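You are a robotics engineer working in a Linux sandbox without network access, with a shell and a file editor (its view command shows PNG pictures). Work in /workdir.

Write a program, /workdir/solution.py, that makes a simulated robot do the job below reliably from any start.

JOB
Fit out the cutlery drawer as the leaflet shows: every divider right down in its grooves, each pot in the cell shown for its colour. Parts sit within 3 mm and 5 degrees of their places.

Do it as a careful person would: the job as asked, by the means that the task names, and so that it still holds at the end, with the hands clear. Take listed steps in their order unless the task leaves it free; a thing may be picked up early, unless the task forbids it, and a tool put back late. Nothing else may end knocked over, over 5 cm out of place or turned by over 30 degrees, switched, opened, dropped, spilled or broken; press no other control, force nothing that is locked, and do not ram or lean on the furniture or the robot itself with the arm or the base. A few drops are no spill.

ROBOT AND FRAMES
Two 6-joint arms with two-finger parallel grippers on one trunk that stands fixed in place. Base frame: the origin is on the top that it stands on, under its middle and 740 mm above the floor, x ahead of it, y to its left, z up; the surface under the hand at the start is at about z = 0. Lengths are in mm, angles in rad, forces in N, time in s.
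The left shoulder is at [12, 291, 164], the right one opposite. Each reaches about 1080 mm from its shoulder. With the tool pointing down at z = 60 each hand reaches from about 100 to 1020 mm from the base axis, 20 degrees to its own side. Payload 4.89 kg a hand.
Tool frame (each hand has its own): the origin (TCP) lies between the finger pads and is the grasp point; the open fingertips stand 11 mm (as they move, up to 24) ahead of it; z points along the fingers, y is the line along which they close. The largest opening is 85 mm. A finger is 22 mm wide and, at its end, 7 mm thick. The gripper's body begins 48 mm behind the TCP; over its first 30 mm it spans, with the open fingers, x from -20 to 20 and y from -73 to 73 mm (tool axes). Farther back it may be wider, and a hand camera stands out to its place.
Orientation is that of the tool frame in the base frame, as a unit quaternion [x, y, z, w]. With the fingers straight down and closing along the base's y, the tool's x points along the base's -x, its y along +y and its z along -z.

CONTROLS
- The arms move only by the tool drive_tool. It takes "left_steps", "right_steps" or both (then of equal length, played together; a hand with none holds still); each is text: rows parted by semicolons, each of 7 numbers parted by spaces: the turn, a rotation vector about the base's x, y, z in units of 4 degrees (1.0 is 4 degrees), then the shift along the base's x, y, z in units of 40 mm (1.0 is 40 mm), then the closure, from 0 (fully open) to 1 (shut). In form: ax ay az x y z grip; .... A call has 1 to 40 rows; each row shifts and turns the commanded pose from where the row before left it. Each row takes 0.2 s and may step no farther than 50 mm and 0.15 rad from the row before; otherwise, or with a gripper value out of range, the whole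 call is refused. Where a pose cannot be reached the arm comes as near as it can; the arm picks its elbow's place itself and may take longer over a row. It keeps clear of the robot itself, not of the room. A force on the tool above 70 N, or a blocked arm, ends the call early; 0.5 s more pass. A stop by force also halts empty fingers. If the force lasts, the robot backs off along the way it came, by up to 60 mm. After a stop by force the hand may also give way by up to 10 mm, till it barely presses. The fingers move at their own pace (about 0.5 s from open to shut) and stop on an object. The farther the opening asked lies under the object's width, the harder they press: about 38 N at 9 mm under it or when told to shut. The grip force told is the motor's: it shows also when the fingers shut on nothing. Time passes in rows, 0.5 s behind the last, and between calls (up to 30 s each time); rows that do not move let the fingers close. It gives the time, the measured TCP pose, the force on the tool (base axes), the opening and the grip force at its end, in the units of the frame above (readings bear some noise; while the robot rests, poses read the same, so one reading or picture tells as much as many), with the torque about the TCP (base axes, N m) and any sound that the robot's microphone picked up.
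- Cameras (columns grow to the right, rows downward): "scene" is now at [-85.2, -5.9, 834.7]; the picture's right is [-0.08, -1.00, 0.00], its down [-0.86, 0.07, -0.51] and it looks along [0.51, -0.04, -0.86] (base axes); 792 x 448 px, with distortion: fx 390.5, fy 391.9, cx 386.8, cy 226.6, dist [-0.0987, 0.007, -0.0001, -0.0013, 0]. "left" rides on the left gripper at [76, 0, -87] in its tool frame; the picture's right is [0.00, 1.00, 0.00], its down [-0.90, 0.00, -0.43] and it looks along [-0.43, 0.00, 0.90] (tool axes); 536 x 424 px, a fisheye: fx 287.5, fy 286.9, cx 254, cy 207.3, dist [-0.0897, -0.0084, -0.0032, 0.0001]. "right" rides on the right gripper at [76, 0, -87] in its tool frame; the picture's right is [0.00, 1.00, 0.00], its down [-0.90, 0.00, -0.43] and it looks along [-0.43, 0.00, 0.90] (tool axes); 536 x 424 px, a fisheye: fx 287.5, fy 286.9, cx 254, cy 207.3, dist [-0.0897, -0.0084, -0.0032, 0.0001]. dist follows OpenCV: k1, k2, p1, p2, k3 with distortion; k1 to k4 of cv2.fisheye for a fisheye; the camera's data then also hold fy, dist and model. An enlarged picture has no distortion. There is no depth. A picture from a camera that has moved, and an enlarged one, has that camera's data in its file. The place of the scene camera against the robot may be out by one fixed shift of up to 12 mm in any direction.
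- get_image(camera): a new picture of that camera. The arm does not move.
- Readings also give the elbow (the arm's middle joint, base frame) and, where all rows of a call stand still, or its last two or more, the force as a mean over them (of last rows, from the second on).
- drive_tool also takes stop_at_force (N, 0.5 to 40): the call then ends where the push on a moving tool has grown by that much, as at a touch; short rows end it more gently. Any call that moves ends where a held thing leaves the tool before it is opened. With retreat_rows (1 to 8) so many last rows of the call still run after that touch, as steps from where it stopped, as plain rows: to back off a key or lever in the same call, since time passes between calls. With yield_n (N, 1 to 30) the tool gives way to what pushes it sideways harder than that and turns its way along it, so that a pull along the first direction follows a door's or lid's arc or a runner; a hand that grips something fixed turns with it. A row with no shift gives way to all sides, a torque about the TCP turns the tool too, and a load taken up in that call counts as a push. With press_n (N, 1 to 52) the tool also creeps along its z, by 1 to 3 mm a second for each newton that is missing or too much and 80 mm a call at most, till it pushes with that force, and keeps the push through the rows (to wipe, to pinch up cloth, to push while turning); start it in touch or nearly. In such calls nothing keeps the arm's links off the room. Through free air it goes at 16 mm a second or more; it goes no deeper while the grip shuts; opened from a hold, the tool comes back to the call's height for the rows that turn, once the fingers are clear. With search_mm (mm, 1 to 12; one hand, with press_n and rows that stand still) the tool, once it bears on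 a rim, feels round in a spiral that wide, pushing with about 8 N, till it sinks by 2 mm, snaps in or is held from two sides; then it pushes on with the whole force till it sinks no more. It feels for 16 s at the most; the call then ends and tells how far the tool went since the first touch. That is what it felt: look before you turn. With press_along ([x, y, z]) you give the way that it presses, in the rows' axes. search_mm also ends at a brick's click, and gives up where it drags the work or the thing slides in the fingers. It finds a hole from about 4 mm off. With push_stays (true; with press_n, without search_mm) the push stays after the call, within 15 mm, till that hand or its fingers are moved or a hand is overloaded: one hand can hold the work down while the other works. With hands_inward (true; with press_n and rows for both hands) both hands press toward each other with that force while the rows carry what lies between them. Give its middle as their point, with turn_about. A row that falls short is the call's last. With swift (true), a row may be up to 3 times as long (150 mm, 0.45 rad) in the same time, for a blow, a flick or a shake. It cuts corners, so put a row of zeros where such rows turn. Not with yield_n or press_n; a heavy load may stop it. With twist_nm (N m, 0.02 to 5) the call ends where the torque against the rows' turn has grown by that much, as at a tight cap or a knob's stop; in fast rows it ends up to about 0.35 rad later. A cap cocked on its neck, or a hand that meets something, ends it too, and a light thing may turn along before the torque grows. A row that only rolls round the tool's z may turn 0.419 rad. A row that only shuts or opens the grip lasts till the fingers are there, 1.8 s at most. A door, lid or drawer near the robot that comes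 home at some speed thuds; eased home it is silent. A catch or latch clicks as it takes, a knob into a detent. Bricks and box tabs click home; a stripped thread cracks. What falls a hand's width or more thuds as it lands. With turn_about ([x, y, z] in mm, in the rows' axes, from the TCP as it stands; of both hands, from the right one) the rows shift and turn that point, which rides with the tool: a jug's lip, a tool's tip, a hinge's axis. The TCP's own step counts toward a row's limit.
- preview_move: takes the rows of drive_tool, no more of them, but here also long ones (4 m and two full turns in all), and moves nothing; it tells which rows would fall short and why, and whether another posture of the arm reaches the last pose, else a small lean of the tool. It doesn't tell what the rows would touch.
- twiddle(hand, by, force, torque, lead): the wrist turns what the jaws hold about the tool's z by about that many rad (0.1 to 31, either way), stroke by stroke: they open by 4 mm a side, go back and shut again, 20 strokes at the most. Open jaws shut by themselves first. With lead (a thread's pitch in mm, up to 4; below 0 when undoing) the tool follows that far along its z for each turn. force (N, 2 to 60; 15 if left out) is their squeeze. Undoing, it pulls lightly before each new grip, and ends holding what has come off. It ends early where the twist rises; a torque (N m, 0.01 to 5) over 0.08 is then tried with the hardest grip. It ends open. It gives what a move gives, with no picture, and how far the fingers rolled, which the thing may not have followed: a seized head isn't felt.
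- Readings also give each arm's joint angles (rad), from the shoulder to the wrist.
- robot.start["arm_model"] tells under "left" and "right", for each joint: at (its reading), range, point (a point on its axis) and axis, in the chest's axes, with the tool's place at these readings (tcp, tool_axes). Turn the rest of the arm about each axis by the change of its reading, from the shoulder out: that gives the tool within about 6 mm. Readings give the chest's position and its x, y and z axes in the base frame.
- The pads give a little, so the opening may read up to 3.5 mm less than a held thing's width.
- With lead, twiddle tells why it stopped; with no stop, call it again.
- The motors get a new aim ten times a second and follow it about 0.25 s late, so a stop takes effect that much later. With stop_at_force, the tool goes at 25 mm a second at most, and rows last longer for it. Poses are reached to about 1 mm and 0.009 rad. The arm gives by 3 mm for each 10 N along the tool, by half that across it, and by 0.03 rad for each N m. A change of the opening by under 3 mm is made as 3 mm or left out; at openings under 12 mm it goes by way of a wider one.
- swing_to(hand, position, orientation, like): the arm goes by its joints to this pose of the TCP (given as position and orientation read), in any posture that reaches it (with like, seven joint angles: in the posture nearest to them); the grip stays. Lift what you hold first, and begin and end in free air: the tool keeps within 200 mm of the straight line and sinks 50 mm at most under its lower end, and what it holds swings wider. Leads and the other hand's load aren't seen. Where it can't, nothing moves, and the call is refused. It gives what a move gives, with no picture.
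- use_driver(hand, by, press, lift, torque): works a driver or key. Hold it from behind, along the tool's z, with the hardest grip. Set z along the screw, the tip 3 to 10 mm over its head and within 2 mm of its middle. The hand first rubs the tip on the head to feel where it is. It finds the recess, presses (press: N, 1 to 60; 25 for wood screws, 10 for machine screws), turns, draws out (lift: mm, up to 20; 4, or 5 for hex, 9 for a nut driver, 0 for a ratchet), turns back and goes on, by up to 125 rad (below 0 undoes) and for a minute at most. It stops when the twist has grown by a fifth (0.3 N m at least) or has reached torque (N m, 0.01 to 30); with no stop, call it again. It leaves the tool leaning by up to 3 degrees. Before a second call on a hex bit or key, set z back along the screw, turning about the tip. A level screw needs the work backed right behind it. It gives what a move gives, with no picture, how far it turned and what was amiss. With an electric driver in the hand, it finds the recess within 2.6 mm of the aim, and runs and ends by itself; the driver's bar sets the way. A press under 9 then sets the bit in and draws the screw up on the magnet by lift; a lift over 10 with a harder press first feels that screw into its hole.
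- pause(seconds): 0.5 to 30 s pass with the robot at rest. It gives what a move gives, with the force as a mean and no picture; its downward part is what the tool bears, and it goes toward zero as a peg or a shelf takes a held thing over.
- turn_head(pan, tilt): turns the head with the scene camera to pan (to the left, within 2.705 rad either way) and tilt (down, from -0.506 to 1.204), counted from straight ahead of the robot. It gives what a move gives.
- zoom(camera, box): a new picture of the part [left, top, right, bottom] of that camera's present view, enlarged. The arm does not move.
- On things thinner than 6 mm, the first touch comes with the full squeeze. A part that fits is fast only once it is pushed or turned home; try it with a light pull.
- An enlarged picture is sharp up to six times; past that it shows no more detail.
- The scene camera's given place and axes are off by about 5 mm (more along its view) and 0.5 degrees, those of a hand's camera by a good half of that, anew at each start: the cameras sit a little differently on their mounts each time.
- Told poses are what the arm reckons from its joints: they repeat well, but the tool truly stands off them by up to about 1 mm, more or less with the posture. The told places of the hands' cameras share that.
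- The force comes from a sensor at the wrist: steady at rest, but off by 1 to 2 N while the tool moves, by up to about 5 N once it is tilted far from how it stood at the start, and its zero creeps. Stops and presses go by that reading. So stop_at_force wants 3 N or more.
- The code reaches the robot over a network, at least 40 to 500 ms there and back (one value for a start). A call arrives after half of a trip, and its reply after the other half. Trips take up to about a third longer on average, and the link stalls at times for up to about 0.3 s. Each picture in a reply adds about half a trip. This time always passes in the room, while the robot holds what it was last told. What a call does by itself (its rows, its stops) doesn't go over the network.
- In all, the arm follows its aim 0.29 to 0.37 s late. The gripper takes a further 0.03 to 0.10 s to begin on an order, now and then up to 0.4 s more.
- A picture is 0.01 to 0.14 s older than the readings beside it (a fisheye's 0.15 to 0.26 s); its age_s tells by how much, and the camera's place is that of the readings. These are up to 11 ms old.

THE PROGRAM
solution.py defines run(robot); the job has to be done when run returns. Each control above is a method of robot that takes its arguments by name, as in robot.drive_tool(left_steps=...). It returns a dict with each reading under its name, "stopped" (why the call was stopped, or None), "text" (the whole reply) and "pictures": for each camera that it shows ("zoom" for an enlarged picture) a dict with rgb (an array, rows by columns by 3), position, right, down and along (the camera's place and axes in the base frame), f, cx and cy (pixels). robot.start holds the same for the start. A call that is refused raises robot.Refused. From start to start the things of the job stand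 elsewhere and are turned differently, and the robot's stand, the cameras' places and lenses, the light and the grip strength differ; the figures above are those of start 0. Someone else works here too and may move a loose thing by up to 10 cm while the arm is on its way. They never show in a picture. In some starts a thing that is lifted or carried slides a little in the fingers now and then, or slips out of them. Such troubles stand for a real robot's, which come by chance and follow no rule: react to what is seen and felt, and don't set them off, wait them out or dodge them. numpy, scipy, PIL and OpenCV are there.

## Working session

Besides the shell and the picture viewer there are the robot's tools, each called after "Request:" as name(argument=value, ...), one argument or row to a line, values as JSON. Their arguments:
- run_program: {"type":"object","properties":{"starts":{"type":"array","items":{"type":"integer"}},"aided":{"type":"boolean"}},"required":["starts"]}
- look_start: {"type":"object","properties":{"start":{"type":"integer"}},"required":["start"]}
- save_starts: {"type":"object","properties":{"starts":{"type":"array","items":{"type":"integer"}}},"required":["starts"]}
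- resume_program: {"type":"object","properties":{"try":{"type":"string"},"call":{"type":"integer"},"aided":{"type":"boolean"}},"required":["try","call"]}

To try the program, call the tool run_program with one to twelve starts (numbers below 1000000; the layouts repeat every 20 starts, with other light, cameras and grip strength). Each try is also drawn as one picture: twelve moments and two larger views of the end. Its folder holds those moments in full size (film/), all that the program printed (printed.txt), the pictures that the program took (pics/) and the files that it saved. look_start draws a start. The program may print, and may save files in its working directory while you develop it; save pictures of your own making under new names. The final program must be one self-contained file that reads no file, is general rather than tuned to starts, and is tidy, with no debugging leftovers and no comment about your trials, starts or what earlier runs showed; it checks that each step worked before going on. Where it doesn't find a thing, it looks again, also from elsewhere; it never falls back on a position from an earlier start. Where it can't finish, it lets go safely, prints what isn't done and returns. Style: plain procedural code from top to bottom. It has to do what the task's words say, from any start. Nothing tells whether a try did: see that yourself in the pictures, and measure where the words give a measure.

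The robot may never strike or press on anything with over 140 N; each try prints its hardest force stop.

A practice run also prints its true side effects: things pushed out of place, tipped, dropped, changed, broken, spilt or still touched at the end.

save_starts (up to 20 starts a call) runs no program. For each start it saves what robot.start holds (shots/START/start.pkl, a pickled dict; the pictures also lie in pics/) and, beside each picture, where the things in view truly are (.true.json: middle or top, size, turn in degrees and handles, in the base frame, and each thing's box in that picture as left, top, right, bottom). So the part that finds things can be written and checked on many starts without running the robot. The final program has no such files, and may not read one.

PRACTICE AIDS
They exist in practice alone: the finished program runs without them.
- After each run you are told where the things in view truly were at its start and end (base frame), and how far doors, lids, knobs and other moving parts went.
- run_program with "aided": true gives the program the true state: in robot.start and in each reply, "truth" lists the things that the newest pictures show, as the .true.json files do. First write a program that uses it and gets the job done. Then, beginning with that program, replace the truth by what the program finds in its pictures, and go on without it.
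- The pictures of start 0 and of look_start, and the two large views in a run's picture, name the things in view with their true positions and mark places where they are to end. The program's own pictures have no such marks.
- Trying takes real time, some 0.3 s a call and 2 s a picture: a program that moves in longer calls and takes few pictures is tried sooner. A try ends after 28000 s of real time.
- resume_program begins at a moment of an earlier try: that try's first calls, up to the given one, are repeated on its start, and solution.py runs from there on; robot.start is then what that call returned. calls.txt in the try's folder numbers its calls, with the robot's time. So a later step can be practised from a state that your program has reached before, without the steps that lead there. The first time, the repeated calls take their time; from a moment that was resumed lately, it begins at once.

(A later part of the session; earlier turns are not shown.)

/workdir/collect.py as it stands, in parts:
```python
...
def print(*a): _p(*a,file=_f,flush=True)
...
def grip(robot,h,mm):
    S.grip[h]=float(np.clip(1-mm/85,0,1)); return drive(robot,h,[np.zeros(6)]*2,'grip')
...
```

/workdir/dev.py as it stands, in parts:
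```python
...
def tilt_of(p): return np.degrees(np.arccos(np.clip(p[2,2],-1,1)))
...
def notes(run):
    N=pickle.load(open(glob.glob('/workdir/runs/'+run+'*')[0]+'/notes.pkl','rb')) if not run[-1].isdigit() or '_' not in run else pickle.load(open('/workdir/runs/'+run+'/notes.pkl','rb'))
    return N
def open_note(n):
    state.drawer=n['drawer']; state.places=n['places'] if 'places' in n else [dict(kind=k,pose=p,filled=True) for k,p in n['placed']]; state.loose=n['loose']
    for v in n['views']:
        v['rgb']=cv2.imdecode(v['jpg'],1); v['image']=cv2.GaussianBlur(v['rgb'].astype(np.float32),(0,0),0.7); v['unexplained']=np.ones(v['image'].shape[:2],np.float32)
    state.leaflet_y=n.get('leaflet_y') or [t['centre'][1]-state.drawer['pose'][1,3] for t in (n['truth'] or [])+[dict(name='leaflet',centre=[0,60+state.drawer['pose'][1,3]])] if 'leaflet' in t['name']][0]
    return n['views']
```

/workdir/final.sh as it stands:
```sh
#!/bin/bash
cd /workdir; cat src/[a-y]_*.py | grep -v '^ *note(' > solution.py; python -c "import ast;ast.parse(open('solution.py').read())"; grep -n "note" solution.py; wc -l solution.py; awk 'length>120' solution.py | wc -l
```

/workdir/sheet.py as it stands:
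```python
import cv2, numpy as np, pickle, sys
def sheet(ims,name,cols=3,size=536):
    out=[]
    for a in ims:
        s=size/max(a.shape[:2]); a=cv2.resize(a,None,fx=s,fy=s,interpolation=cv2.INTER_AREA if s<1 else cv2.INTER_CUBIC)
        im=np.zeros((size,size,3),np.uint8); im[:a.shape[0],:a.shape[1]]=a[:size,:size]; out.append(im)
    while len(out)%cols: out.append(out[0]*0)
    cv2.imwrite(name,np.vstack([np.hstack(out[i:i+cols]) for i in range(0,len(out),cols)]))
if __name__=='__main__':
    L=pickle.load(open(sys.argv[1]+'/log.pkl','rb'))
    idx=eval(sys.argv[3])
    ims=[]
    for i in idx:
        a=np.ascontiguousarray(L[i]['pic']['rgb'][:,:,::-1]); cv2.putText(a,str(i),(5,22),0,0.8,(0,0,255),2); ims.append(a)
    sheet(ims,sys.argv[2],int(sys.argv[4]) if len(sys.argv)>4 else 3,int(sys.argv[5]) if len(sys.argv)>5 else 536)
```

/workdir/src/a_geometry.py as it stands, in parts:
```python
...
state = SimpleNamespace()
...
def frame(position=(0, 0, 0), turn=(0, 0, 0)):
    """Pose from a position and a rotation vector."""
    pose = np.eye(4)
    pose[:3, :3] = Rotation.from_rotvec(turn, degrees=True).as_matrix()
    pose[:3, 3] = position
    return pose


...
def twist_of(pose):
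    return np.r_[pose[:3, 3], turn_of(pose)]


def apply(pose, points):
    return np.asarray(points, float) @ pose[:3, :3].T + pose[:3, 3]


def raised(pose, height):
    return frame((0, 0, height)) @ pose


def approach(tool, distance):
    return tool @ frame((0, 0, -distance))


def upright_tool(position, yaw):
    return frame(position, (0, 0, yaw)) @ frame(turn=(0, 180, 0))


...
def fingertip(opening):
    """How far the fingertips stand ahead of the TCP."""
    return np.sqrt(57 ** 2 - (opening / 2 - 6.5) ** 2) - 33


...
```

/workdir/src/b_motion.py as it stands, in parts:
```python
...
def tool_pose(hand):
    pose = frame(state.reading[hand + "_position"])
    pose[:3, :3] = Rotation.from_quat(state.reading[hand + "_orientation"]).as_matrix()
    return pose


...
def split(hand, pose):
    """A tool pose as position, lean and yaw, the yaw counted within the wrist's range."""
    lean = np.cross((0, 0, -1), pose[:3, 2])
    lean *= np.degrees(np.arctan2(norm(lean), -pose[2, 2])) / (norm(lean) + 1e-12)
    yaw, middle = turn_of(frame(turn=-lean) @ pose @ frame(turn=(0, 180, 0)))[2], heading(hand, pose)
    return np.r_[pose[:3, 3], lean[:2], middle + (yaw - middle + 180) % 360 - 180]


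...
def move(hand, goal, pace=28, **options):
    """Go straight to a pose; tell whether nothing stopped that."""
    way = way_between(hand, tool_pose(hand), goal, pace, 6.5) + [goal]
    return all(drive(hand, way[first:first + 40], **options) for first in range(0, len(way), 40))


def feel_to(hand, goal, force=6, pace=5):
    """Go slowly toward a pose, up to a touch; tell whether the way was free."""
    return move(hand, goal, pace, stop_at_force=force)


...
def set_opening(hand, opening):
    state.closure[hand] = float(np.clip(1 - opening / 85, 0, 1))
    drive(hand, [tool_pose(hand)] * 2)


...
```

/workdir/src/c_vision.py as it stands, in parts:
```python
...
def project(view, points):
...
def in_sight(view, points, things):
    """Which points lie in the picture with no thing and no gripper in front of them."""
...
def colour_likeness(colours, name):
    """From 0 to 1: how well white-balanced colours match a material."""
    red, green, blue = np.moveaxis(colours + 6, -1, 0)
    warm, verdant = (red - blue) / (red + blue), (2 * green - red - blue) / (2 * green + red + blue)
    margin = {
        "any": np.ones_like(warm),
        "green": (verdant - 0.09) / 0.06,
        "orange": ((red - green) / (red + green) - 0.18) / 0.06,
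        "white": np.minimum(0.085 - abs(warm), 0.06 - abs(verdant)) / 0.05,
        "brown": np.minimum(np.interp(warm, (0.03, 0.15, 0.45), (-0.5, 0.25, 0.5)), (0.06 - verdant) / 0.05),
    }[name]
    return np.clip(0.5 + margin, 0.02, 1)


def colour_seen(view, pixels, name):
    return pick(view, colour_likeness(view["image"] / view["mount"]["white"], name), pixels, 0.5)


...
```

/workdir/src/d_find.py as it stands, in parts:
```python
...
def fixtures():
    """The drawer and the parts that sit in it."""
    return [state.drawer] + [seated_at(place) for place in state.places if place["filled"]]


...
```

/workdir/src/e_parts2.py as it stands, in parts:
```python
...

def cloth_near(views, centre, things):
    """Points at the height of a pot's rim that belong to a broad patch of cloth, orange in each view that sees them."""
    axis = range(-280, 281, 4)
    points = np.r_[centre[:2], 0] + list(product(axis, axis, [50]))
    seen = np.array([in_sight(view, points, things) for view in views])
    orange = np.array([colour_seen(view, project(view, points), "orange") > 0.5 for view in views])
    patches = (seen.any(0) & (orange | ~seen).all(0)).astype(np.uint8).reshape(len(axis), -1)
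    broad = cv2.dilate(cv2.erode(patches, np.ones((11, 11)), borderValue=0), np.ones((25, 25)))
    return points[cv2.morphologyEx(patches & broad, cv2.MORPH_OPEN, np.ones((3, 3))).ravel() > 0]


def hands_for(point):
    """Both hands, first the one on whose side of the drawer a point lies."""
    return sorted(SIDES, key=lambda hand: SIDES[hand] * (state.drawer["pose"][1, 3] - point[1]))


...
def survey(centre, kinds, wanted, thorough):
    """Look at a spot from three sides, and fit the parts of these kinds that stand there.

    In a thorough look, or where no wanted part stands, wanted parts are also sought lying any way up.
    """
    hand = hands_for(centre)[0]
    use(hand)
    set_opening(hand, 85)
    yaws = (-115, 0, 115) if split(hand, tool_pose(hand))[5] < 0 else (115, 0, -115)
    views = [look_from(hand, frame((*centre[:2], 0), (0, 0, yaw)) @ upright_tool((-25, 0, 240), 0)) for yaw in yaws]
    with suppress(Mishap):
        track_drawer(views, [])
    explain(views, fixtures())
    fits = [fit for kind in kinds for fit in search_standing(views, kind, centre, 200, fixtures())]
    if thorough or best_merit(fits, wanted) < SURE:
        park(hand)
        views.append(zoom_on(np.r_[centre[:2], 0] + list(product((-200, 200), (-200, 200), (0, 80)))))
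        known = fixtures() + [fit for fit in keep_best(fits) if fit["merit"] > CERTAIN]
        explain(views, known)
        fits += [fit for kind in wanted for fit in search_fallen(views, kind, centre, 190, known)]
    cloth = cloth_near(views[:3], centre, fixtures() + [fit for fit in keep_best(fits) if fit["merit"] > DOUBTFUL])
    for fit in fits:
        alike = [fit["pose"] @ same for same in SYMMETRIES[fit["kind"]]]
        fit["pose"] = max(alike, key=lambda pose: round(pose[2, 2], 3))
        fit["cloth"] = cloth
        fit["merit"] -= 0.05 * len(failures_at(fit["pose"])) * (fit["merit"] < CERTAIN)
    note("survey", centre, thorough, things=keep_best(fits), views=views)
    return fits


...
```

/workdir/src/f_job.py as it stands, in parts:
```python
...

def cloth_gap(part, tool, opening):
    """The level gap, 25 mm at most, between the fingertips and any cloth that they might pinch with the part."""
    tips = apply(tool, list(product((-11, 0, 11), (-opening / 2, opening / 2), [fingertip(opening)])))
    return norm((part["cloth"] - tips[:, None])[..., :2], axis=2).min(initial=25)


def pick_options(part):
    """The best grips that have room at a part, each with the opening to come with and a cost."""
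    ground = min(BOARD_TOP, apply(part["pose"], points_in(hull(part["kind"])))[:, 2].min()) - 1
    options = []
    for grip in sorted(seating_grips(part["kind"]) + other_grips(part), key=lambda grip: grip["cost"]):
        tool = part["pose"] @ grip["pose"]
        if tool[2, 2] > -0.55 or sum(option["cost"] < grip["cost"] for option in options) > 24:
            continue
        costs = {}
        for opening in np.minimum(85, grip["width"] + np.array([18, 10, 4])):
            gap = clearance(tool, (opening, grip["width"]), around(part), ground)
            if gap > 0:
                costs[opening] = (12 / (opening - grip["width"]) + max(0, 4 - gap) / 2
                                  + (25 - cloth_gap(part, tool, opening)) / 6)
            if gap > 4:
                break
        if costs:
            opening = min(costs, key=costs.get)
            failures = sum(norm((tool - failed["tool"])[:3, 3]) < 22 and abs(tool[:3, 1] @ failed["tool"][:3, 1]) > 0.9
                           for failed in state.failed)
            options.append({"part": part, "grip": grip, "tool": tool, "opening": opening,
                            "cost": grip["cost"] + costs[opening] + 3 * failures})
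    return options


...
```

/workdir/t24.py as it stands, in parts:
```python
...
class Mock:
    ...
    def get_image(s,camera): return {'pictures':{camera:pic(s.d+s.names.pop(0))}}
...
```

View /workdir/v/a.png

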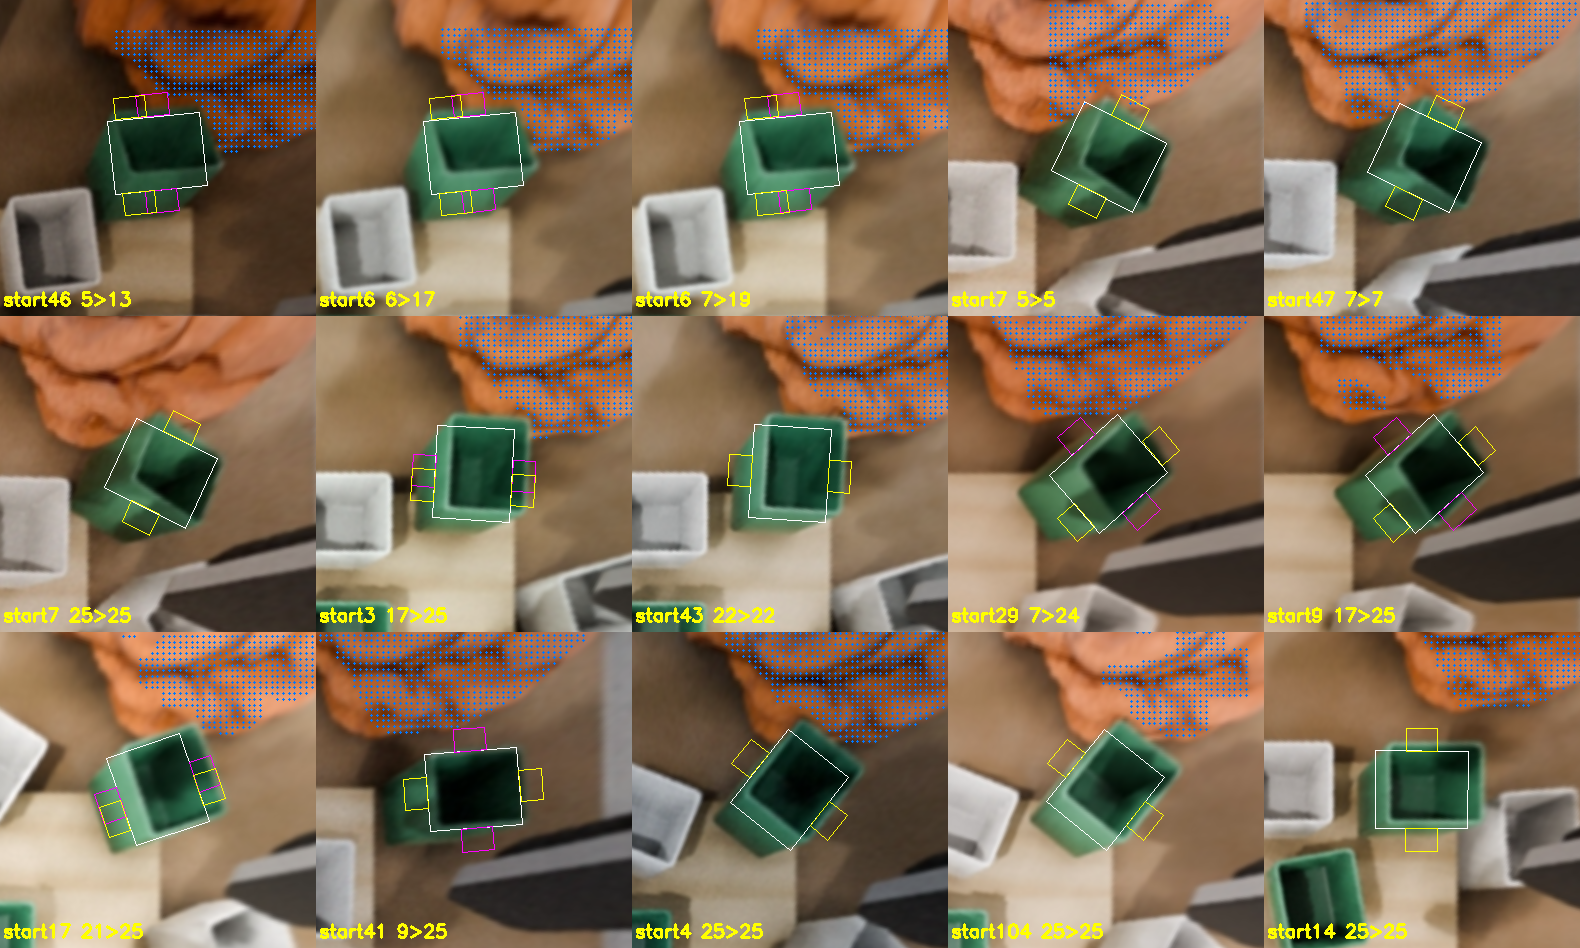

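```bash
cd /workdir && export OMP_NUM_THREADS=1; python - <<'E'
p='src/c_vision.py'; s=open(p).read()
s=s.replace('(red + green) - 0.18) / 0.06,','(red + green) - 0.175) / 0.06,')
open(p,'w').write(s)
p='src/e_parts2.py'; s=open(p).read()
a=s.index('def cloth_near'); b=s.index('def hands_for')
s=s[:a]+'''def cloth_near(views, centre, things):
    """Points a little under a pot's rim where cloth may be: they show orange in each view that sees them."""
    axis = range(-280, 281, 4)
    points = np.r_[centre[:2], 0] + list(product(axis, axis, [45]))
    seen = np.array([in_sight(view, points, things) for view in views])
    orange = np.array([colour_seen(view, project(view, points), "orange") > 0.5 for view in views])
    patches = (seen.any(0) & (orange | ~seen).all(0)).astype(np.uint8).reshape(len(axis), -1)
    return points[cv2.medianBlur(patches, 5).ravel() > 0]


'''+s[b:]
open(p,'w').write(s)
p='src/f_job.py'; s=open(p).read()
s=s.replace('''    """The level gap, 25 mm at most, between the fingertips and any cloth that they might pinch with the part."""
''','''    """The level gap, 25 mm at most, between the fingertips and any cloth that they might pinch with the part."""
''')
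s=s.replace("+ (25 - cloth_gap(part, tool, opening)) / 6)","+ (\"pot\" in part[\"kind\"]) * (25 - cloth_gap(part, tool, opening)) ** 2 / 100)")
open(p,'w').write(s)
E
python t32.py
```

```text
028_start6 913 [ 295. -651.   45.] [ 639. -119.   45.] 1.6
021_start46 1113 [ 126. -653.   45.] [ 638. -121.   45.] 2.1
022_start6 961 [ 259. -651.   45.] [ 639. -119.   45.] 1.5
028_start7 975 [ 209. -541.   45.] [589. -21.  45.] 2.9
022_start3 1056 [ 223. -552.   45.] [591. -20.  45.] 0.7
021_start47 1005 [ 224. -556.   45.] [592. -20.  45.] 2.3
021_start43 873 [ 208. -552.   45.] [588. -20.  45.] 0.7
022_start7 932 [ 210. -533.   45.] [590. -21.  45.] 2.8
021_start29 1132 [ 260. -503.   45.] [640.  29.  45.] 1.7
036_start17 933 [ 260. -475.   45.] [640.  29.  45.] 0.7
028_start9 986 [ 259. -498.   45.] [639.  30.  45.] 1.7
021_start41 1122 [ 260. -557.   45.] [640. -21.  45.] 1.2
022_start4 844 [ 400. -457.   45.] [640.   3.  45.] 0.7
036_start14 1125 [ 208. -548.   45.] [588. -20.  45.] 0.7
035_start104 770 [ 260. -419.   45.] [640.  81.  45.] 0.7
```

View /workdir/v/a.png

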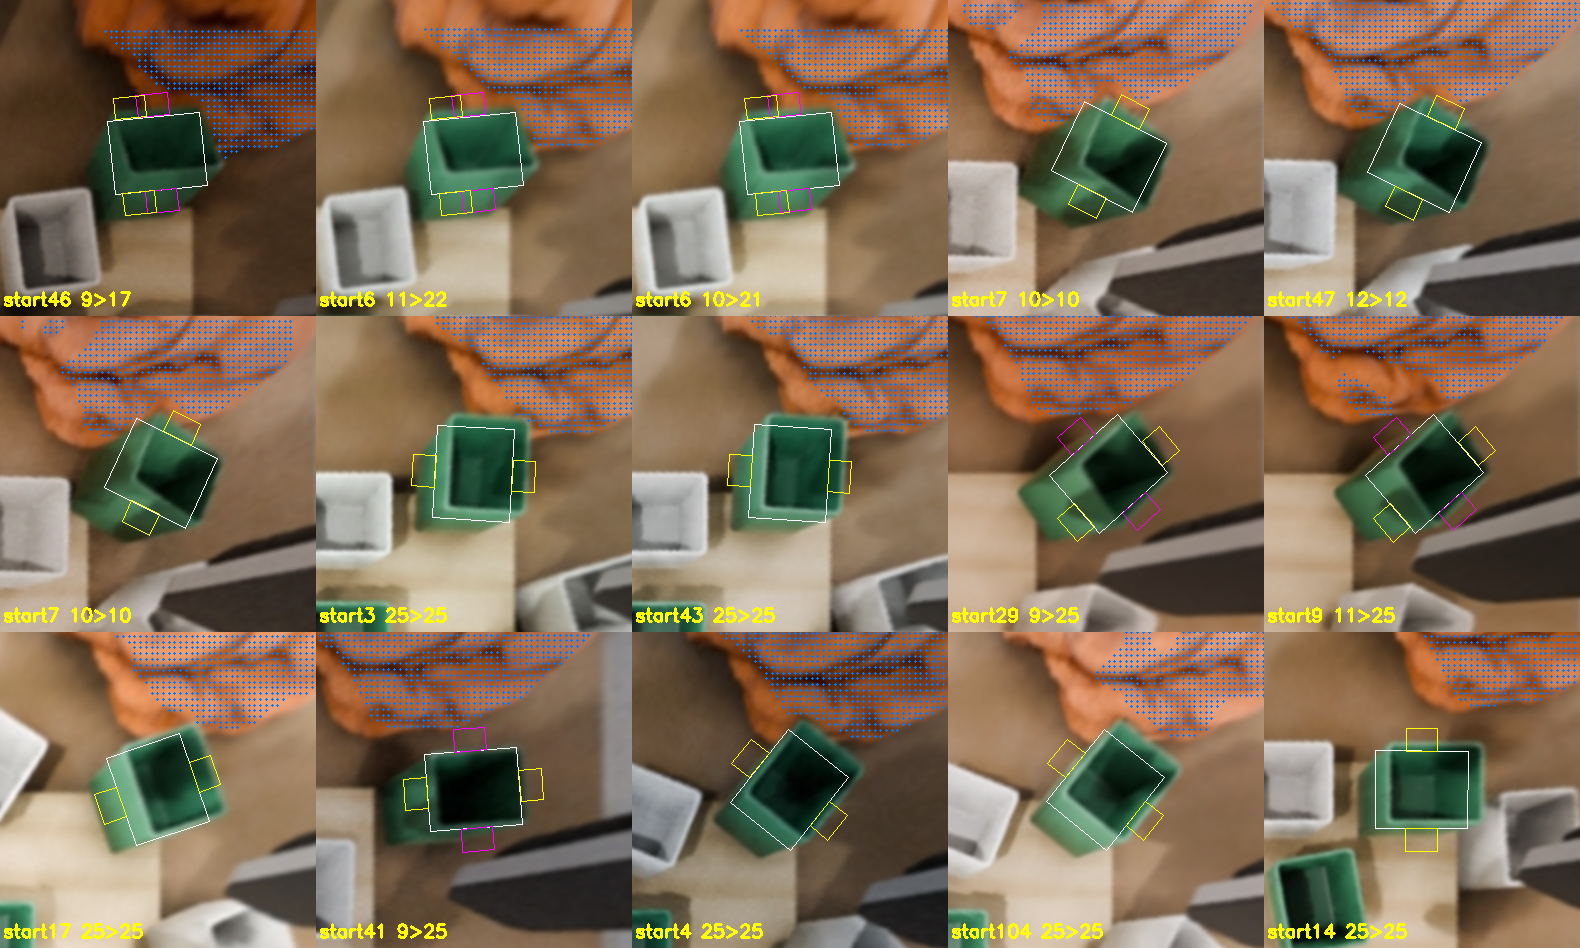

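```bash
cd /workdir && export OMP_NUM_THREADS=1; cat > t33.py <<'E'
from dev import *
for run in ('028_start7','021_start47','022_start6'):
    N=notes(run); n=[n for n in N if n['tag']=='survey' and any('pot' in t['kind'] for t in n['things'])][0]; V=open_note(n)[:3]
    things=[t for t in n['things'] if t['merit']>0.43]; state.failed=[]; state.loose=[t for t in things if t['merit']>0.5]
    centre=np.mean([v['told'][:3,3] for v in V],0); cloth=cloth_near(V,centre,fixtures()+things)
    t=max([t for t in n['things'] if t['kind']=='green pot'],key=lambda t:t['pose'][0,3]+100*(t['merit']>0.5)); t['cloth']=cloth
    for alone in (0,1):
        if alone: state.loose=[t]
        print(run,alone,round(tilt_of(t['pose'])))
        for q in sorted(pick_options(t),key=lambda o:o['cost'])[:12:2]:
            print('   ',round(float(q['cost']),1),q['grip']['width'],int(q['opening']),round(float(cloth_gap(t,q['tool'],q['opening']))),twist_of(inv(upright_tool((0,0,0),0))@q['grip']['pose']).round(), apply(q['tool'],[(0,s*q['opening']/2,fingertip(q['opening'])) for s in (-1,1)])[:,2].round())
E
python t33.py; time python t31.py > o1.txt 2>&1; python - <<'E'
import re
run=''
for l in open('/workdir/o1.txt'):
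    if not l.startswith(' '): run=l.split()[0]; continue
    if 'pot' not in l: continue
    a=eval(l[l.index('[('):])
    if a[0][1:]!=a[1][1:]: print(run,l.strip())
E
```

```text
028_start7 0 13
    2.9 54 72 10 [ -0.   0. -27.   0.   0.   0.] [39. 49.]
    3.2 54 72 12 [ 16.   0. -27.   0.   0.   0.] [36. 46.]
    3.4 54 72 10 [ 10.   0. -27.   0.   0.   0.] [37. 47.]
    3.8 65 83 11 [ -0.  16. -25.  -0.   0. -90.] [54. 41.]
    4.0 54 72 9 [ -0.   0. -34.   0.   0.   0.] [46. 56.]
    4.2 54 72 11 [ 16.   0. -34.   0.   0.   0.] [43. 53.]
028_start7 1 13
    2.9 54 72 10 [ -0.   0. -27.   0.   0.   0.] [39. 49.]
    3.2 54 72 12 [ 16.   0. -27.   0.   0.   0.] [36. 46.]
    3.4 54 72 10 [ 10.   0. -27.   0.   0.   0.] [37. 47.]
    3.8 65 83 11 [ -0.  16. -25.  -0.   0. -90.] [54. 41.]
    4.0 54 72 9 [ -0.   0. -34.   0.   0.   0.] [46. 56.]
    4.2 54 72 11 [ 16.   0. -34.   0.   0.   0.] [43. 53.]
021_start47 0 12
    2.3 54 72 12 [ -0.   0. -27.   0.   0.   0.] [49. 43.]
    2.9 54 72 12 [-10.   0. -27.   0.   0.   0.] [47. 42.]
    3.0 65 83 15 [  0. -16. -25.  -0.   0. -90.] [41. 57.]
    3.4 54 72 11 [-16.   0. -27.   0.   0.   0.] [46. 40.]
    3.4 54 72 11 [ -0.   0. -34.   0.   0.   0.] [56. 50.]
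    3.8 54 72 12 [-10.   0. -34.   0.   0.   0.] [54. 48.]
021_start47 1 12
    2.3 54 72 12 [ -0.   0. -27.   0.   0.   0.] [49. 43.]
    2.9 54 72 12 [-10.   0. -27.   0.   0.   0.] [47. 42.]
    3.0 65 83 15 [  0. -16. -25.  -0.   0. -90.] [41. 57.]
    3.4 54 72 11 [-16.   0. -27.   0.   0.   0.] [46. 40.]
    3.4 54 72 11 [ -0.   0. -34.   0.   0.   0.] [56. 50.]
    3.8 54 72 12 [-10.   0. -34.   0.   0.   0.] [54. 48.]
022_start6 0 17
    1.5 54 72 22 [ 16.   0. -27.   0.   0. 180.] [37. 57.]
    1.7 54 72 18 [ 10.   0. -27.   0.   0. 180.] [36. 57.]
    2.5 54 72 21 [ 16.   0. -34.   0.   0. 180.] [43. 64.]
    2.6 54 72 11 [ -0.   0. -27.   0.   0. 180.] [36. 57.]
    2.8 54 72 16 [ 10.   0. -34.   0.   0. 180.] [43. 64.]
    3.4 54 72 23 [ 21.   0. -26.   0. -15.   0.] [57. 36.]
022_start6 1 17
    1.5 54 72 22 [ 16.   0. -27.   0.   0. 180.] [37. 57.]
    1.7 54 72 18 [ 10.   0. -27.   0.   0. 180.] [36. 57.]
    2.5 54 72 21 [ 16.   0. -34.   0.   0. 180.] [43. 64.]
    2.6 54 72 11 [ -0.   0. -27.   0.   0. 180.] [36. 57.]
    2.8 54 72 16 [ 10.   0. -34.   0.   0. 180.] [43. 64.]
    3.4 54 72 23 [ 21.   0. -26.   0. -15.   0.] [57. 36.]
021_start29 green pot [ 514. -389.   35.] [(0.7, 54, 72, 9, [-0.0, -5.0, 27.0]), (1.7, 65, 83, 25, [-8.0, -11.0, 23.0])]
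021_start41 green pot [ 512. -460.   27.] [(0.7, 54, 72, 9, [0.0, -0.0, 27.0]), (1.2, 65, 83, 25, [0.0, -0.0, 25.0])]
021_start46 green pot [ 550. -465.   35.] [(0.7, 54, 72, 9, [8.0, 0.0, 26.0]), (2.1, 54, 72, 17, [6.0, 16.0, 26.0])]
022_start6 green pot [ 550. -465.   35.] [(0.7, 54, 72, 11, [8.0, 0.0, 26.0]), (1.5, 54, 72, 22, [6.0, 16.0, 26.0])]
022_start6 green pot [ 550. -465.   35.] [(0.7, 54, 72, 11, [8.0, -0.0, 26.0]), (1.6, 54, 72, 21, [6.0, 16.0, 27.0])]
022_start9 green pot [ 514. -388.   35.] [(0.7, 54, 72, 8, [-0.0, -6.0, 27.0]), (1.7, 65, 83, 25, [-8.0, -12.0, 23.0])]
027_start1 green pot [ 513. -460.   27.] [(0.7, 54, 72, 11, [0.0, -0.0, 27.0]), (1.2, 65, 83, 25, [0.0, -0.0, 25.0])]
028_start6 green pot [ 550. -465.   36.] [(0.7, 54, 72, 11, [8.0, -0.0, 26.0]), (1.6, 54, 72, 22, [6.0, 16.0, 27.0])]
028_start9 green pot [ 514. -388.   36.] [(0.7, 54, 72, 12, [-0.0, -5.0, 27.0]), (1.7, 65, 83, 25, [-8.0, -11.0, 23.0])]
real	2m36.572s
user	4m54.667s
sys	0m5.472s
```

```bash
cd /workdir && head -5 runs/041_start126/calls.txt; python - <<'E'
import os
L=[l.split() for l in open('/workdir/runs/041_start126/calls.txt') if l[0].isdigit()]
P=sorted({f[:-4] for f in os.listdir('/workdir/runs/041_start126/pics') if f.endswith('.png') and not f.startswith('000')},key=lambda f:int(f.split('_')[0]))
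G=[l for l in L if l[-1] in('get_image','zoom')]
print(len(P),len(G))
k=P.index('353_right'); c=int(G[k][0]); print(c)
for l in L[c-6:c+22]: print(l)
E
cat runs/041_start126/printed.txt | head; cat x_res.py | head -30
```

```text
1 6.3 s drive_tool
2 7.7 s drive_tool
3 10.6 s drive_tool
4 10.7 s get_image
5 12.6 s zoom
173 173
316
['311', '494.5', 's', 'preview_move']
['312', '494.6', 's', 'preview_move']
['313', '500.9', 's', 'drive_tool']
['314', '502.1', 's', 'drive_tool']
['315', '503.6', 's', 'drive_tool']
['316', '503.7', 's', 'get_image']
['317', '506.5', 's', 'drive_tool']
['318', '510.9', 's', 'drive_tool']
['319', '516.8', 's', 'drive_tool']
['320', '519.0', 's', 'drive_tool']
['321', '519.0', 's', 'preview_move']
['322', '520.8', 's', 'drive_tool']
['323', '525.4', 's', 'drive_tool']
['324', '526.6', 's', 'drive_tool']
['325', '528.3', 's', 'drive_tool']
['326', '528.4', 's', 'get_image']
['327', '528.5', 's', 'zoom']
['328', '530.7', 's', 'drive_tool']
['329', '532.5', 's', 'drive_tool']
['330', '533.8', 's', 'drive_tool']
['331', '535.2', 's', 'drive_tool']
['332', '536.5', 's', 'drive_tool']
['333', '539.3', 's', 'drive_tool']
['334', '540.6', 's', 'drive_tool']
['335', '542.3', 's', 'drive_tool']
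['336', '543.5', 's', 'drive_tool']
['337', '544.6', 's', 'drive_tool']
['338', '544.7', 's', 'get_image']
Trying again: a green pot is no longer where it was seen.
Trying again: the drawer could not be made out.
Trying again: the drawer could not be made out.
Trying again: the drawer could not be made out.
Trying again: the drawer could not be made out.
Trying again: the drawer could not be made out.
Trying again: the drawer could not be made out.
Trying again: the drawer could not be made out.
Trying again: the drawer could not be made out.
Trying again: the drawer could not be made out.


# ======== dev: resume ========
def resume(robot, path):
    vars(state).update(pickle.load(open(path, "rb")), robot=robot)
    state.reading = robot.pause(seconds=0.5)
    look("scene")
```

```bash
cd /workdir && python - <<'E'
from PIL import Image
names=('353_right','363_right','376_right','383_right','392_right','405_right','415_right','432_right','442_right')
W=Image.new('RGB',(536*3,424*3))
for i,n in enumerate(names): W.paste(Image.open(f'runs/041_start126/pics/{n}.png').convert('RGB'),(536*(i%3),424*(i//3)))
W.save('v/a.png')
E
cat runs/041_start126/pics/353_right.json | head -c 700
```

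```text
{"position": [603.7, -390.8, 237.8], "right": [0.9517, 0.1142, -0.2853], "down": [0.2206, -0.9001, 0.3756], "along": [-0.2139, -0.4204, -0.8818], "f": 287.5, "cx": 254.0, "cy": 207.3, "fy": 286.9, "dist": [-0.0897, -0.0084, -0.0032, 0.0001], "model": "fisheye", "age_s": 0.185}
```

View /workdir/v/a.png

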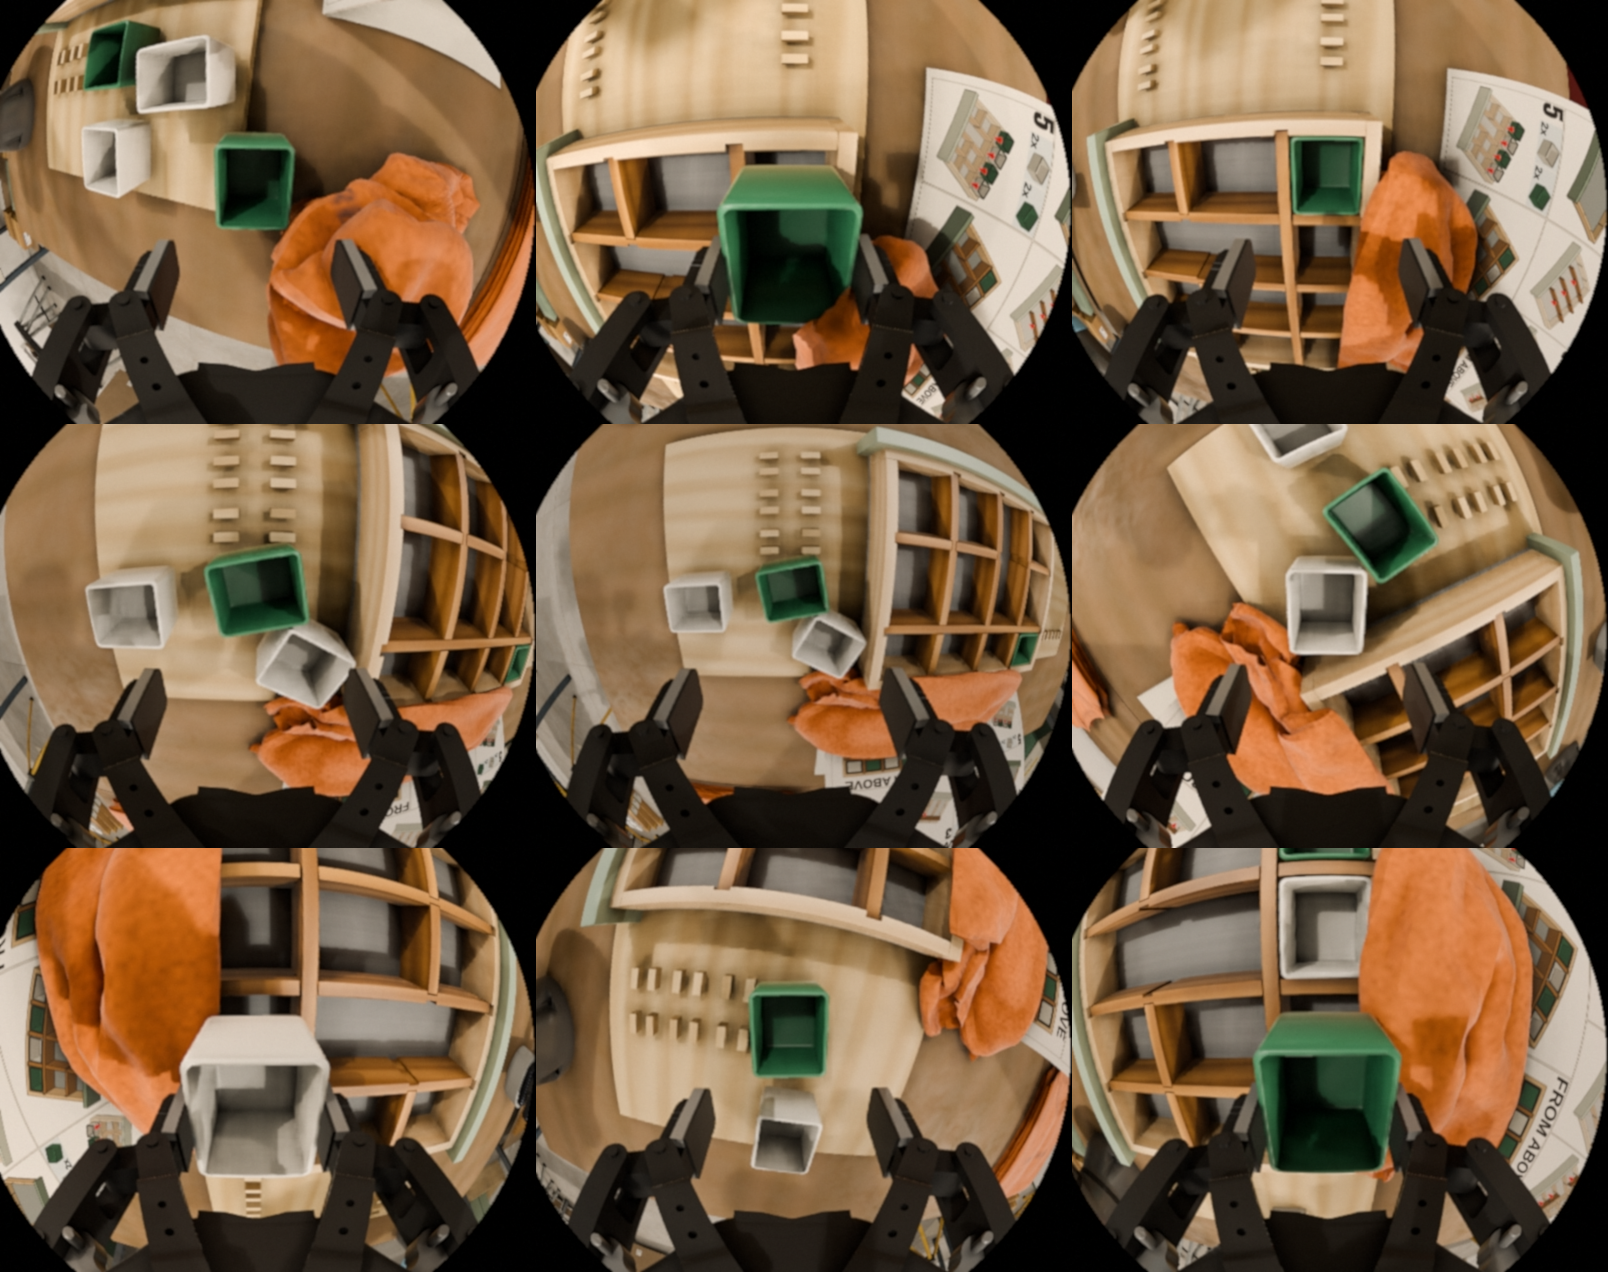

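```bash
cd /workdir && cat > x_probe.py <<'E'


def run(robot):
    vars(state).update(robot=robot, reading=robot.start, closure={"left": 0, "right": 1 - 72 / 85}, held={})
    state.reading = robot.pause(seconds=0.5)
    def show(tag):
        r = state.reading
        print(tag, r["right_position"], r["right_width"], r["right_gripper_force"], r["right_contact_force"], r["right_wrist_torque"], r["stopped"])
    tool = tool_pose("right") @ frame((SHIFT, 0, 95))
    print(tool.round(2)); show("start")
    move("right", approach(tool, 95))
    feel_to("right", approach(tool, 50), 8, 10); show("50")
    feel_to("right", tool, 5, 3); show("down")
    robot.get_image(camera="right")
    set_opening("right", 50); show("closed")
    robot.get_image(camera="right")
    feel_to("right", raised(tool_pose("right"), 25), 20); show("lift25")
    state.reading = robot.pause(seconds=0.5); show("pause")
    robot.get_image(camera="right")
    move("right", raised(tool_pose("right"), 100)); show("lift125")
    state.reading = robot.pause(seconds=0.5); show("pause")
    robot.get_image(camera="right")
E
(cat src/a_geometry.py src/b_motion.py; echo "SHIFT = 0"; cat x_probe.py) > solution.py
```

```text
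(no output)
```

Request:
resume_program(
  try="041_start126",
  call=316,
)

```text
start 126: the program ran to its end; ended at 521 s after 13 calls; force stops 0; side effects: cutlery pot2 is still touched; picture: runs/042_start126/film.png
truly, at the start (base frame, mm): lengthwise divider middle [370.0, 105.0, 37.0], turned -90.0 degrees; lengthwise divider middle [370.0, 150.0, 37.0], turned -90.0 degrees; lengthwise divider middle [370.0, 195.0, 37.0], turned -90.0 degrees; cross divider middle [370.0, 240.0, 37.0], turned 0.0 degrees; short divider middle [260.0, -365.0, 37.0], turned -90.0 degrees; short divider middle [305.0, -365.0, 37.0], turned -90.0 degrees; short divider middle [350.0, -365.0, 37.0], turned -90.0 degrees; green pot middle [410.0, -365.0, 39.0], turned -90.0 degrees; white pot middle [488.0, -388.0, 39.0], turned 7.0 degrees; green pot middle [550.0, -465.0, 34.0], turned 95.0 degrees; white pot middle [410.0, -465.0, 39.0], turned -90.0 degrees; drawer box middle [366.0, -115.0, 52.0], turned -90.0 degrees; drawer parts board middle [370.0, -115.0, 13.0], turned -90.0 degrees; orange t-shirt middle [672.0, -534.0, 44.0], its own corners (two of the hem, then the upper outer ends) [[680.0, -627.0, 3.0], [654.0, -523.0, 2.0], [801.0, -614.0, 12.0], [613.0, -602.0, 1.0]], the middle of its top edge [704.0, -423.0, 5.0], 12% lying open; cutlery drawer leaflet middle [683.0, -109.0, 133.0], turned -91.0 degrees
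truly, at the end (base frame, mm): lengthwise divider middle [375.0, -193.0, 45.0], turned -90.0 degrees; lengthwise divider middle [375.0, -115.0, 45.0], turned -90.0 degrees; lengthwise divider middle [375.0, -38.0, 45.0], turned -90.0 degrees; cross divider middle [433.0, -116.0, 45.0], turned 90.0 degrees; short divider middle [335.0, -232.0, 45.0], turned -90.0 degrees; short divider middle [335.0, -154.0, 45.0], turned -90.0 degrees; short divider middle [335.0, 1.0, 45.0], turned -90.0 degrees; green pot middle [410.0, -365.0, 39.0], turned -90.0 degrees; white pot middle [488.0, -388.0, 39.0], turned 7.0 degrees; green pot middle [550.0, -465.0, 159.0], turned 95.0 degrees; white pot middle [410.0, -465.0, 39.0], turned -90.0 degrees; orange t-shirt middle [670.0, -532.0, 41.0], its own corners (two of the hem, then the upper outer ends) [[680.0, -627.0, 3.0], [654.0, -523.0, 2.0], [803.0, -611.0, 12.0], [613.0, -602.0, 1.0]], the middle of its top edge [704.0, -423.0, 5.0], 12% lying open; cutlery drawer leaflet middle [683.0, -109.0, 133.0], turned -91.0 degrees; drawer parts board middle [370.0, -115.0, 13.0], turned -90.0 degrees; drawer box middle [366.0, -115.0, 52.0], turned -90.0 degrees
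[[-1.1000e-01  9.5000e-01 -2.9000e-01  5.5902e+02]
 [ 9.9000e-01  1.2000e-01  1.0000e-02 -4.6508e+02]
 [ 4.0000e-02 -2.9000e-01 -9.6000e-01  6.1070e+01]
 [ 0.0000e+00  0.0000e+00  0.0000e+00  1.0000e+00]]
start [586.5, -465.9, 152.0] 72.0 0.0 [1.5, 0.4, 1.2] [-0.09, 0.16, 0.03] None
50 [573.8, -464.4, 109.3] 72.0 0.1 [1.2, 0.3, 0.8] [-0.07, 0.15, 0.04] None
down [558.2, -464.7, 62.0] 72.0 0.1 [1.3, 0.8, 1.8] [-0.13, 0.12, 0.05] None
closed [558.5, -464.7, 62.3] 54.4 18.0 [0.8, 0.8, 4.2] [-0.16, 0.1, 0.02] None
lift25 [558.6, -464.7, 86.6] 54.4 17.8 [1.3, 0.3, -0.4] [-0.05, 0.19, 0.02] None
pause [558.6, -464.7, 86.6] 54.4 17.8 [1.3, 0.5, -0.5] [-0.08, 0.19, 0.02] None
lift125 [558.4, -464.6, 187.3] 54.4 17.6 [1.4, 0.8, 0.2] [-0.14, 0.17, 0.02] None
pause [558.5, -464.6, 187.1] 54.4 17.4 [1.3, 0.4, 0.1] [-0.08, 0.17, 0.01] None
```

```bash
cd /workdir; cat > x_probe2.py <<'E'


def run(robot):
    vars(state).update(robot=robot, reading=robot.start, closure={"left": 0, "right": 1 - 50 / 85}, held={})
    def show(tag):
        r = state.reading
        print(tag, r["right_position"], r["right_width"], r["right_gripper_force"], r["right_contact_force"], r["right_wrist_torque"], r["stopped"])
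    show("start")
    state.reading = robot.pause(seconds=0.5); show("pause")
    robot.get_image(camera="right")
    for k in range(4):
        move("right", raised(tool_pose("right"), 25)); show("lift")
        state.reading = robot.pause(seconds=0.5); show("pause")
    robot.get_image(camera="right")
E
(cat src/a_geometry.py src/b_motion.py; cat x_probe2.py) > solution.py
```

```text
(no output)
```

Request:
resume_program(
  try="041_start126",
  call=319,
)

```text
start 126: the program ran to its end; ended at 527 s after 11 calls; force stops 0; side effects: cutlery pot2 is still touched; crew tee is still touched; picture: runs/043_start126/film.png
truly, at the start (base frame, mm): lengthwise divider middle [370.0, 105.0, 37.0], turned -90.0 degrees; lengthwise divider middle [370.0, 150.0, 37.0], turned -90.0 degrees; lengthwise divider middle [370.0, 195.0, 37.0], turned -90.0 degrees; cross divider middle [370.0, 240.0, 37.0], turned 0.0 degrees; short divider middle [260.0, -365.0, 37.0], turned -90.0 degrees; short divider middle [305.0, -365.0, 37.0], turned -90.0 degrees; short divider middle [350.0, -365.0, 37.0], turned -90.0 degrees; green pot middle [410.0, -365.0, 39.0], turned -90.0 degrees; white pot middle [488.0, -388.0, 39.0], turned 7.0 degrees; green pot middle [550.0, -465.0, 34.0], turned 95.0 degrees; white pot middle [410.0, -465.0, 39.0], turned -90.0 degrees; drawer box middle [366.0, -115.0, 52.0], turned -90.0 degrees; drawer parts board middle [370.0, -115.0, 13.0], turned -90.0 degrees; orange t-shirt middle [672.0, -534.0, 44.0], its own corners (two of the hem, then the upper outer ends) [[680.0, -627.0, 3.0], [654.0, -523.0, 2.0], [801.0, -614.0, 12.0], [613.0, -602.0, 1.0]], the middle of its top edge [704.0, -423.0, 5.0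], 12% lying open; cutlery drawer leaflet middle [683.0, -109.0, 133.0], turned -91.0 degrees
truly, at the end (base frame, mm): lengthwise divider middle [375.0, -193.0, 45.0], turned -90.0 degrees; lengthwise divider middle [375.0, -115.0, 45.0], turned -90.0 degrees; lengthwise divider middle [375.0, -38.0, 45.0], turned -90.0 degrees; cross divider middle [433.0, -116.0, 45.0], turned 90.0 degrees; short divider middle [335.0, -232.0, 45.0], turned -90.0 degrees; short divider middle [335.0, -154.0, 45.0], turned -90.0 degrees; short divider middle [335.0, 1.0, 45.0], turned -90.0 degrees; green pot middle [410.0, -365.0, 39.0], turned -90.0 degrees; white pot middle [488.0, -388.0, 39.0], turned 7.0 degrees; green pot middle [551.0, -466.0, 133.0], turned 94.0 degrees; white pot middle [410.0, -465.0, 39.0], turned -90.0 degrees; orange t-shirt middle [660.0, -528.0, 51.0], its own corners (two of the hem, then the upper outer ends) [[680.0, -627.0, 3.0], [648.0, -524.0, 1.0], [808.0, -580.0, 13.0], [612.0, -603.0, 1.0]], the middle of its top edge [701.0, -417.0, 3.0], 12% lying open; cutlery drawer leaflet middle [683.0, -109.0, 133.0], turned -91.0 degrees; drawer parts board middle [370.0, -115.0, 13.0], turned -90.0 degrees; drawer box middle [366.0, -115.0, 52.0], turned -90.0 degrees; folded orange t-shirt middle [979.0, -485.0, 9.0], turned -1.0 degrees
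start [560.0, -466.0, 61.9] 55.2 12.5 [1.7, 0.4, 1.2] [-0.08, 0.14, 0.04] None
pause [560.0, -466.0, 61.9] 55.2 12.8 [1.6, 0.6, 1.2] [-0.1, 0.14, 0.04] None
lift [559.9, -465.9, 86.5] 55.2 12.7 [1.4, 0.5, -0.2] [-0.09, 0.19, 0.02] None
pause [560.0, -465.9, 86.4] 55.2 12.5 [1.4, 0.5, -0.1] [-0.08, 0.18, 0.02] None
lift [559.7, -466.0, 111.6] 55.2 12.3 [1.5, 0.6, -0.2] [-0.1, 0.16, 0.02] None
pause [559.8, -466.0, 111.5] 55.2 12.7 [1.5, 0.8, -0.1] [-0.12, 0.17, 0.03] None
lift [559.6, -465.9, 136.3] 55.2 12.9 [1.7, 0.6, -0.3] [-0.11, 0.18, 0.02] None
pause [559.6, -465.8, 136.2] 55.2 12.8 [1.7, 0.7, -0.5] [-0.12, 0.2, 0.03] None
lift [559.7, -466.0, 161.2] 55.2 13.2 [1.3, 0.7, -0.3] [-0.11, 0.14, 0.03] None
pause [559.8, -465.9, 161.1] 55.2 12.8 [1.5, 0.8, -0.5] [-0.12, 0.17, 0.03] None
```

```bash
cd /workdir && python - <<'E'
p='src/f_job.py'; s=open(p).read()
a=s.index('def cloth_gap'); b=s.index('def pick_options')
s=s[:a]+'''def cloth_cost(part, tool, opening):
    """A cost for fingertips that come within 25 mm of cloth, which they might pinch along with the part."""
    tips = apply(tool, list(product((-11, 0, 11), (-opening / 2, opening / 2), [fingertip(opening)])))
    gap = norm((part["cloth"] - tips[:, None])[..., :2], axis=2).min(initial=25)
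    return (25 - gap) ** 2 / 100


'''+s[b:]
a=s.index('                costs[opening] = (12'); b=s.index('            if gap > 4:')
s=s[:a]+'''                costs[opening] = 12 / (opening - grip["width"]) + max(0, 4 - gap) / 2 + cloth_cost(part, tool, opening)
'''+s[b:]
open(p,'w').write(s)
p='src/e_parts2.py'; s=open(p).read()
s=s.replace('''        fit["cloth"] = cloth
''','''        fit["cloth"] = cloth if "pot" in fit["kind"] else cloth[:0]  # dividers in shade look orange themselves
''')
open(p,'w').write(s)
E
./final.sh; diff bak6/solution_final.py solution.py
```

```text
1548 solution.py
0
584a585
>         "orange": ((red - green) / (red + green) - 0.175) / 0.06,
943a945,954
> def cloth_near(views, centre, things):
>     """Points a little under a pot's rim where cloth may be: they show orange in each view that sees them."""
>     axis = range(-280, 281, 4)
>     points = np.r_[centre[:2], 0] + list(product(axis, axis, [45]))
>     seen = np.array([in_sight(view, points, things) for view in views])
>     orange = np.array([colour_seen(view, project(view, points), "orange") > 0.5 for view in views])
>     patches = (seen.any(0) & (orange | ~seen).all(0)).astype(np.uint8).reshape(len(axis), -1)
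>     return points[cv2.medianBlur(patches, 5).ravel() > 0]
> 
> 
981a993
>     cloth = cloth_near(views[:3], centre, fixtures() + [fit for fit in keep_best(fits) if fit["merit"] > DOUBTFUL])
984a997
>         fit["cloth"] = cloth if "pot" in fit["kind"] else cloth[:0]  # dividers in shade look orange themselves
1019c1032,1033
<     shifts = {"cross divider": (-30, 30, -52, 52), "lengthwise divider": (0, -15, 15, 35, -62)}.get(kind, (0, -10, 10))
---
>     shifts = {"cross divider": (-30, 30, -52, 52), "lengthwise divider": (0, -15, 15, 35, -62),
>               "short divider": (0, -10, 10)}.get(kind, (0, -10, 10, -16, 16))
1070a1085,1091
> def cloth_cost(part, tool, opening):
>     """A cost for fingertips that come within 25 mm of cloth, which they might pinch along with the part."""
>     tips = apply(tool, list(product((-11, 0, 11), (-opening / 2, opening / 2), [fingertip(opening)])))
>     gap = norm((part["cloth"] - tips[:, None])[..., :2], axis=2).min(initial=25)
>     return (25 - gap) ** 2 / 100
> 
> 
1083c1104
<                 costs[opening] = 12 / (opening - grip["width"]) + max(0, 4 - gap) / 2
---
>                 costs[opening] = 12 / (opening - grip["width"]) + max(0, 4 - gap) / 2 + cloth_cost(part, tool, opening)
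```

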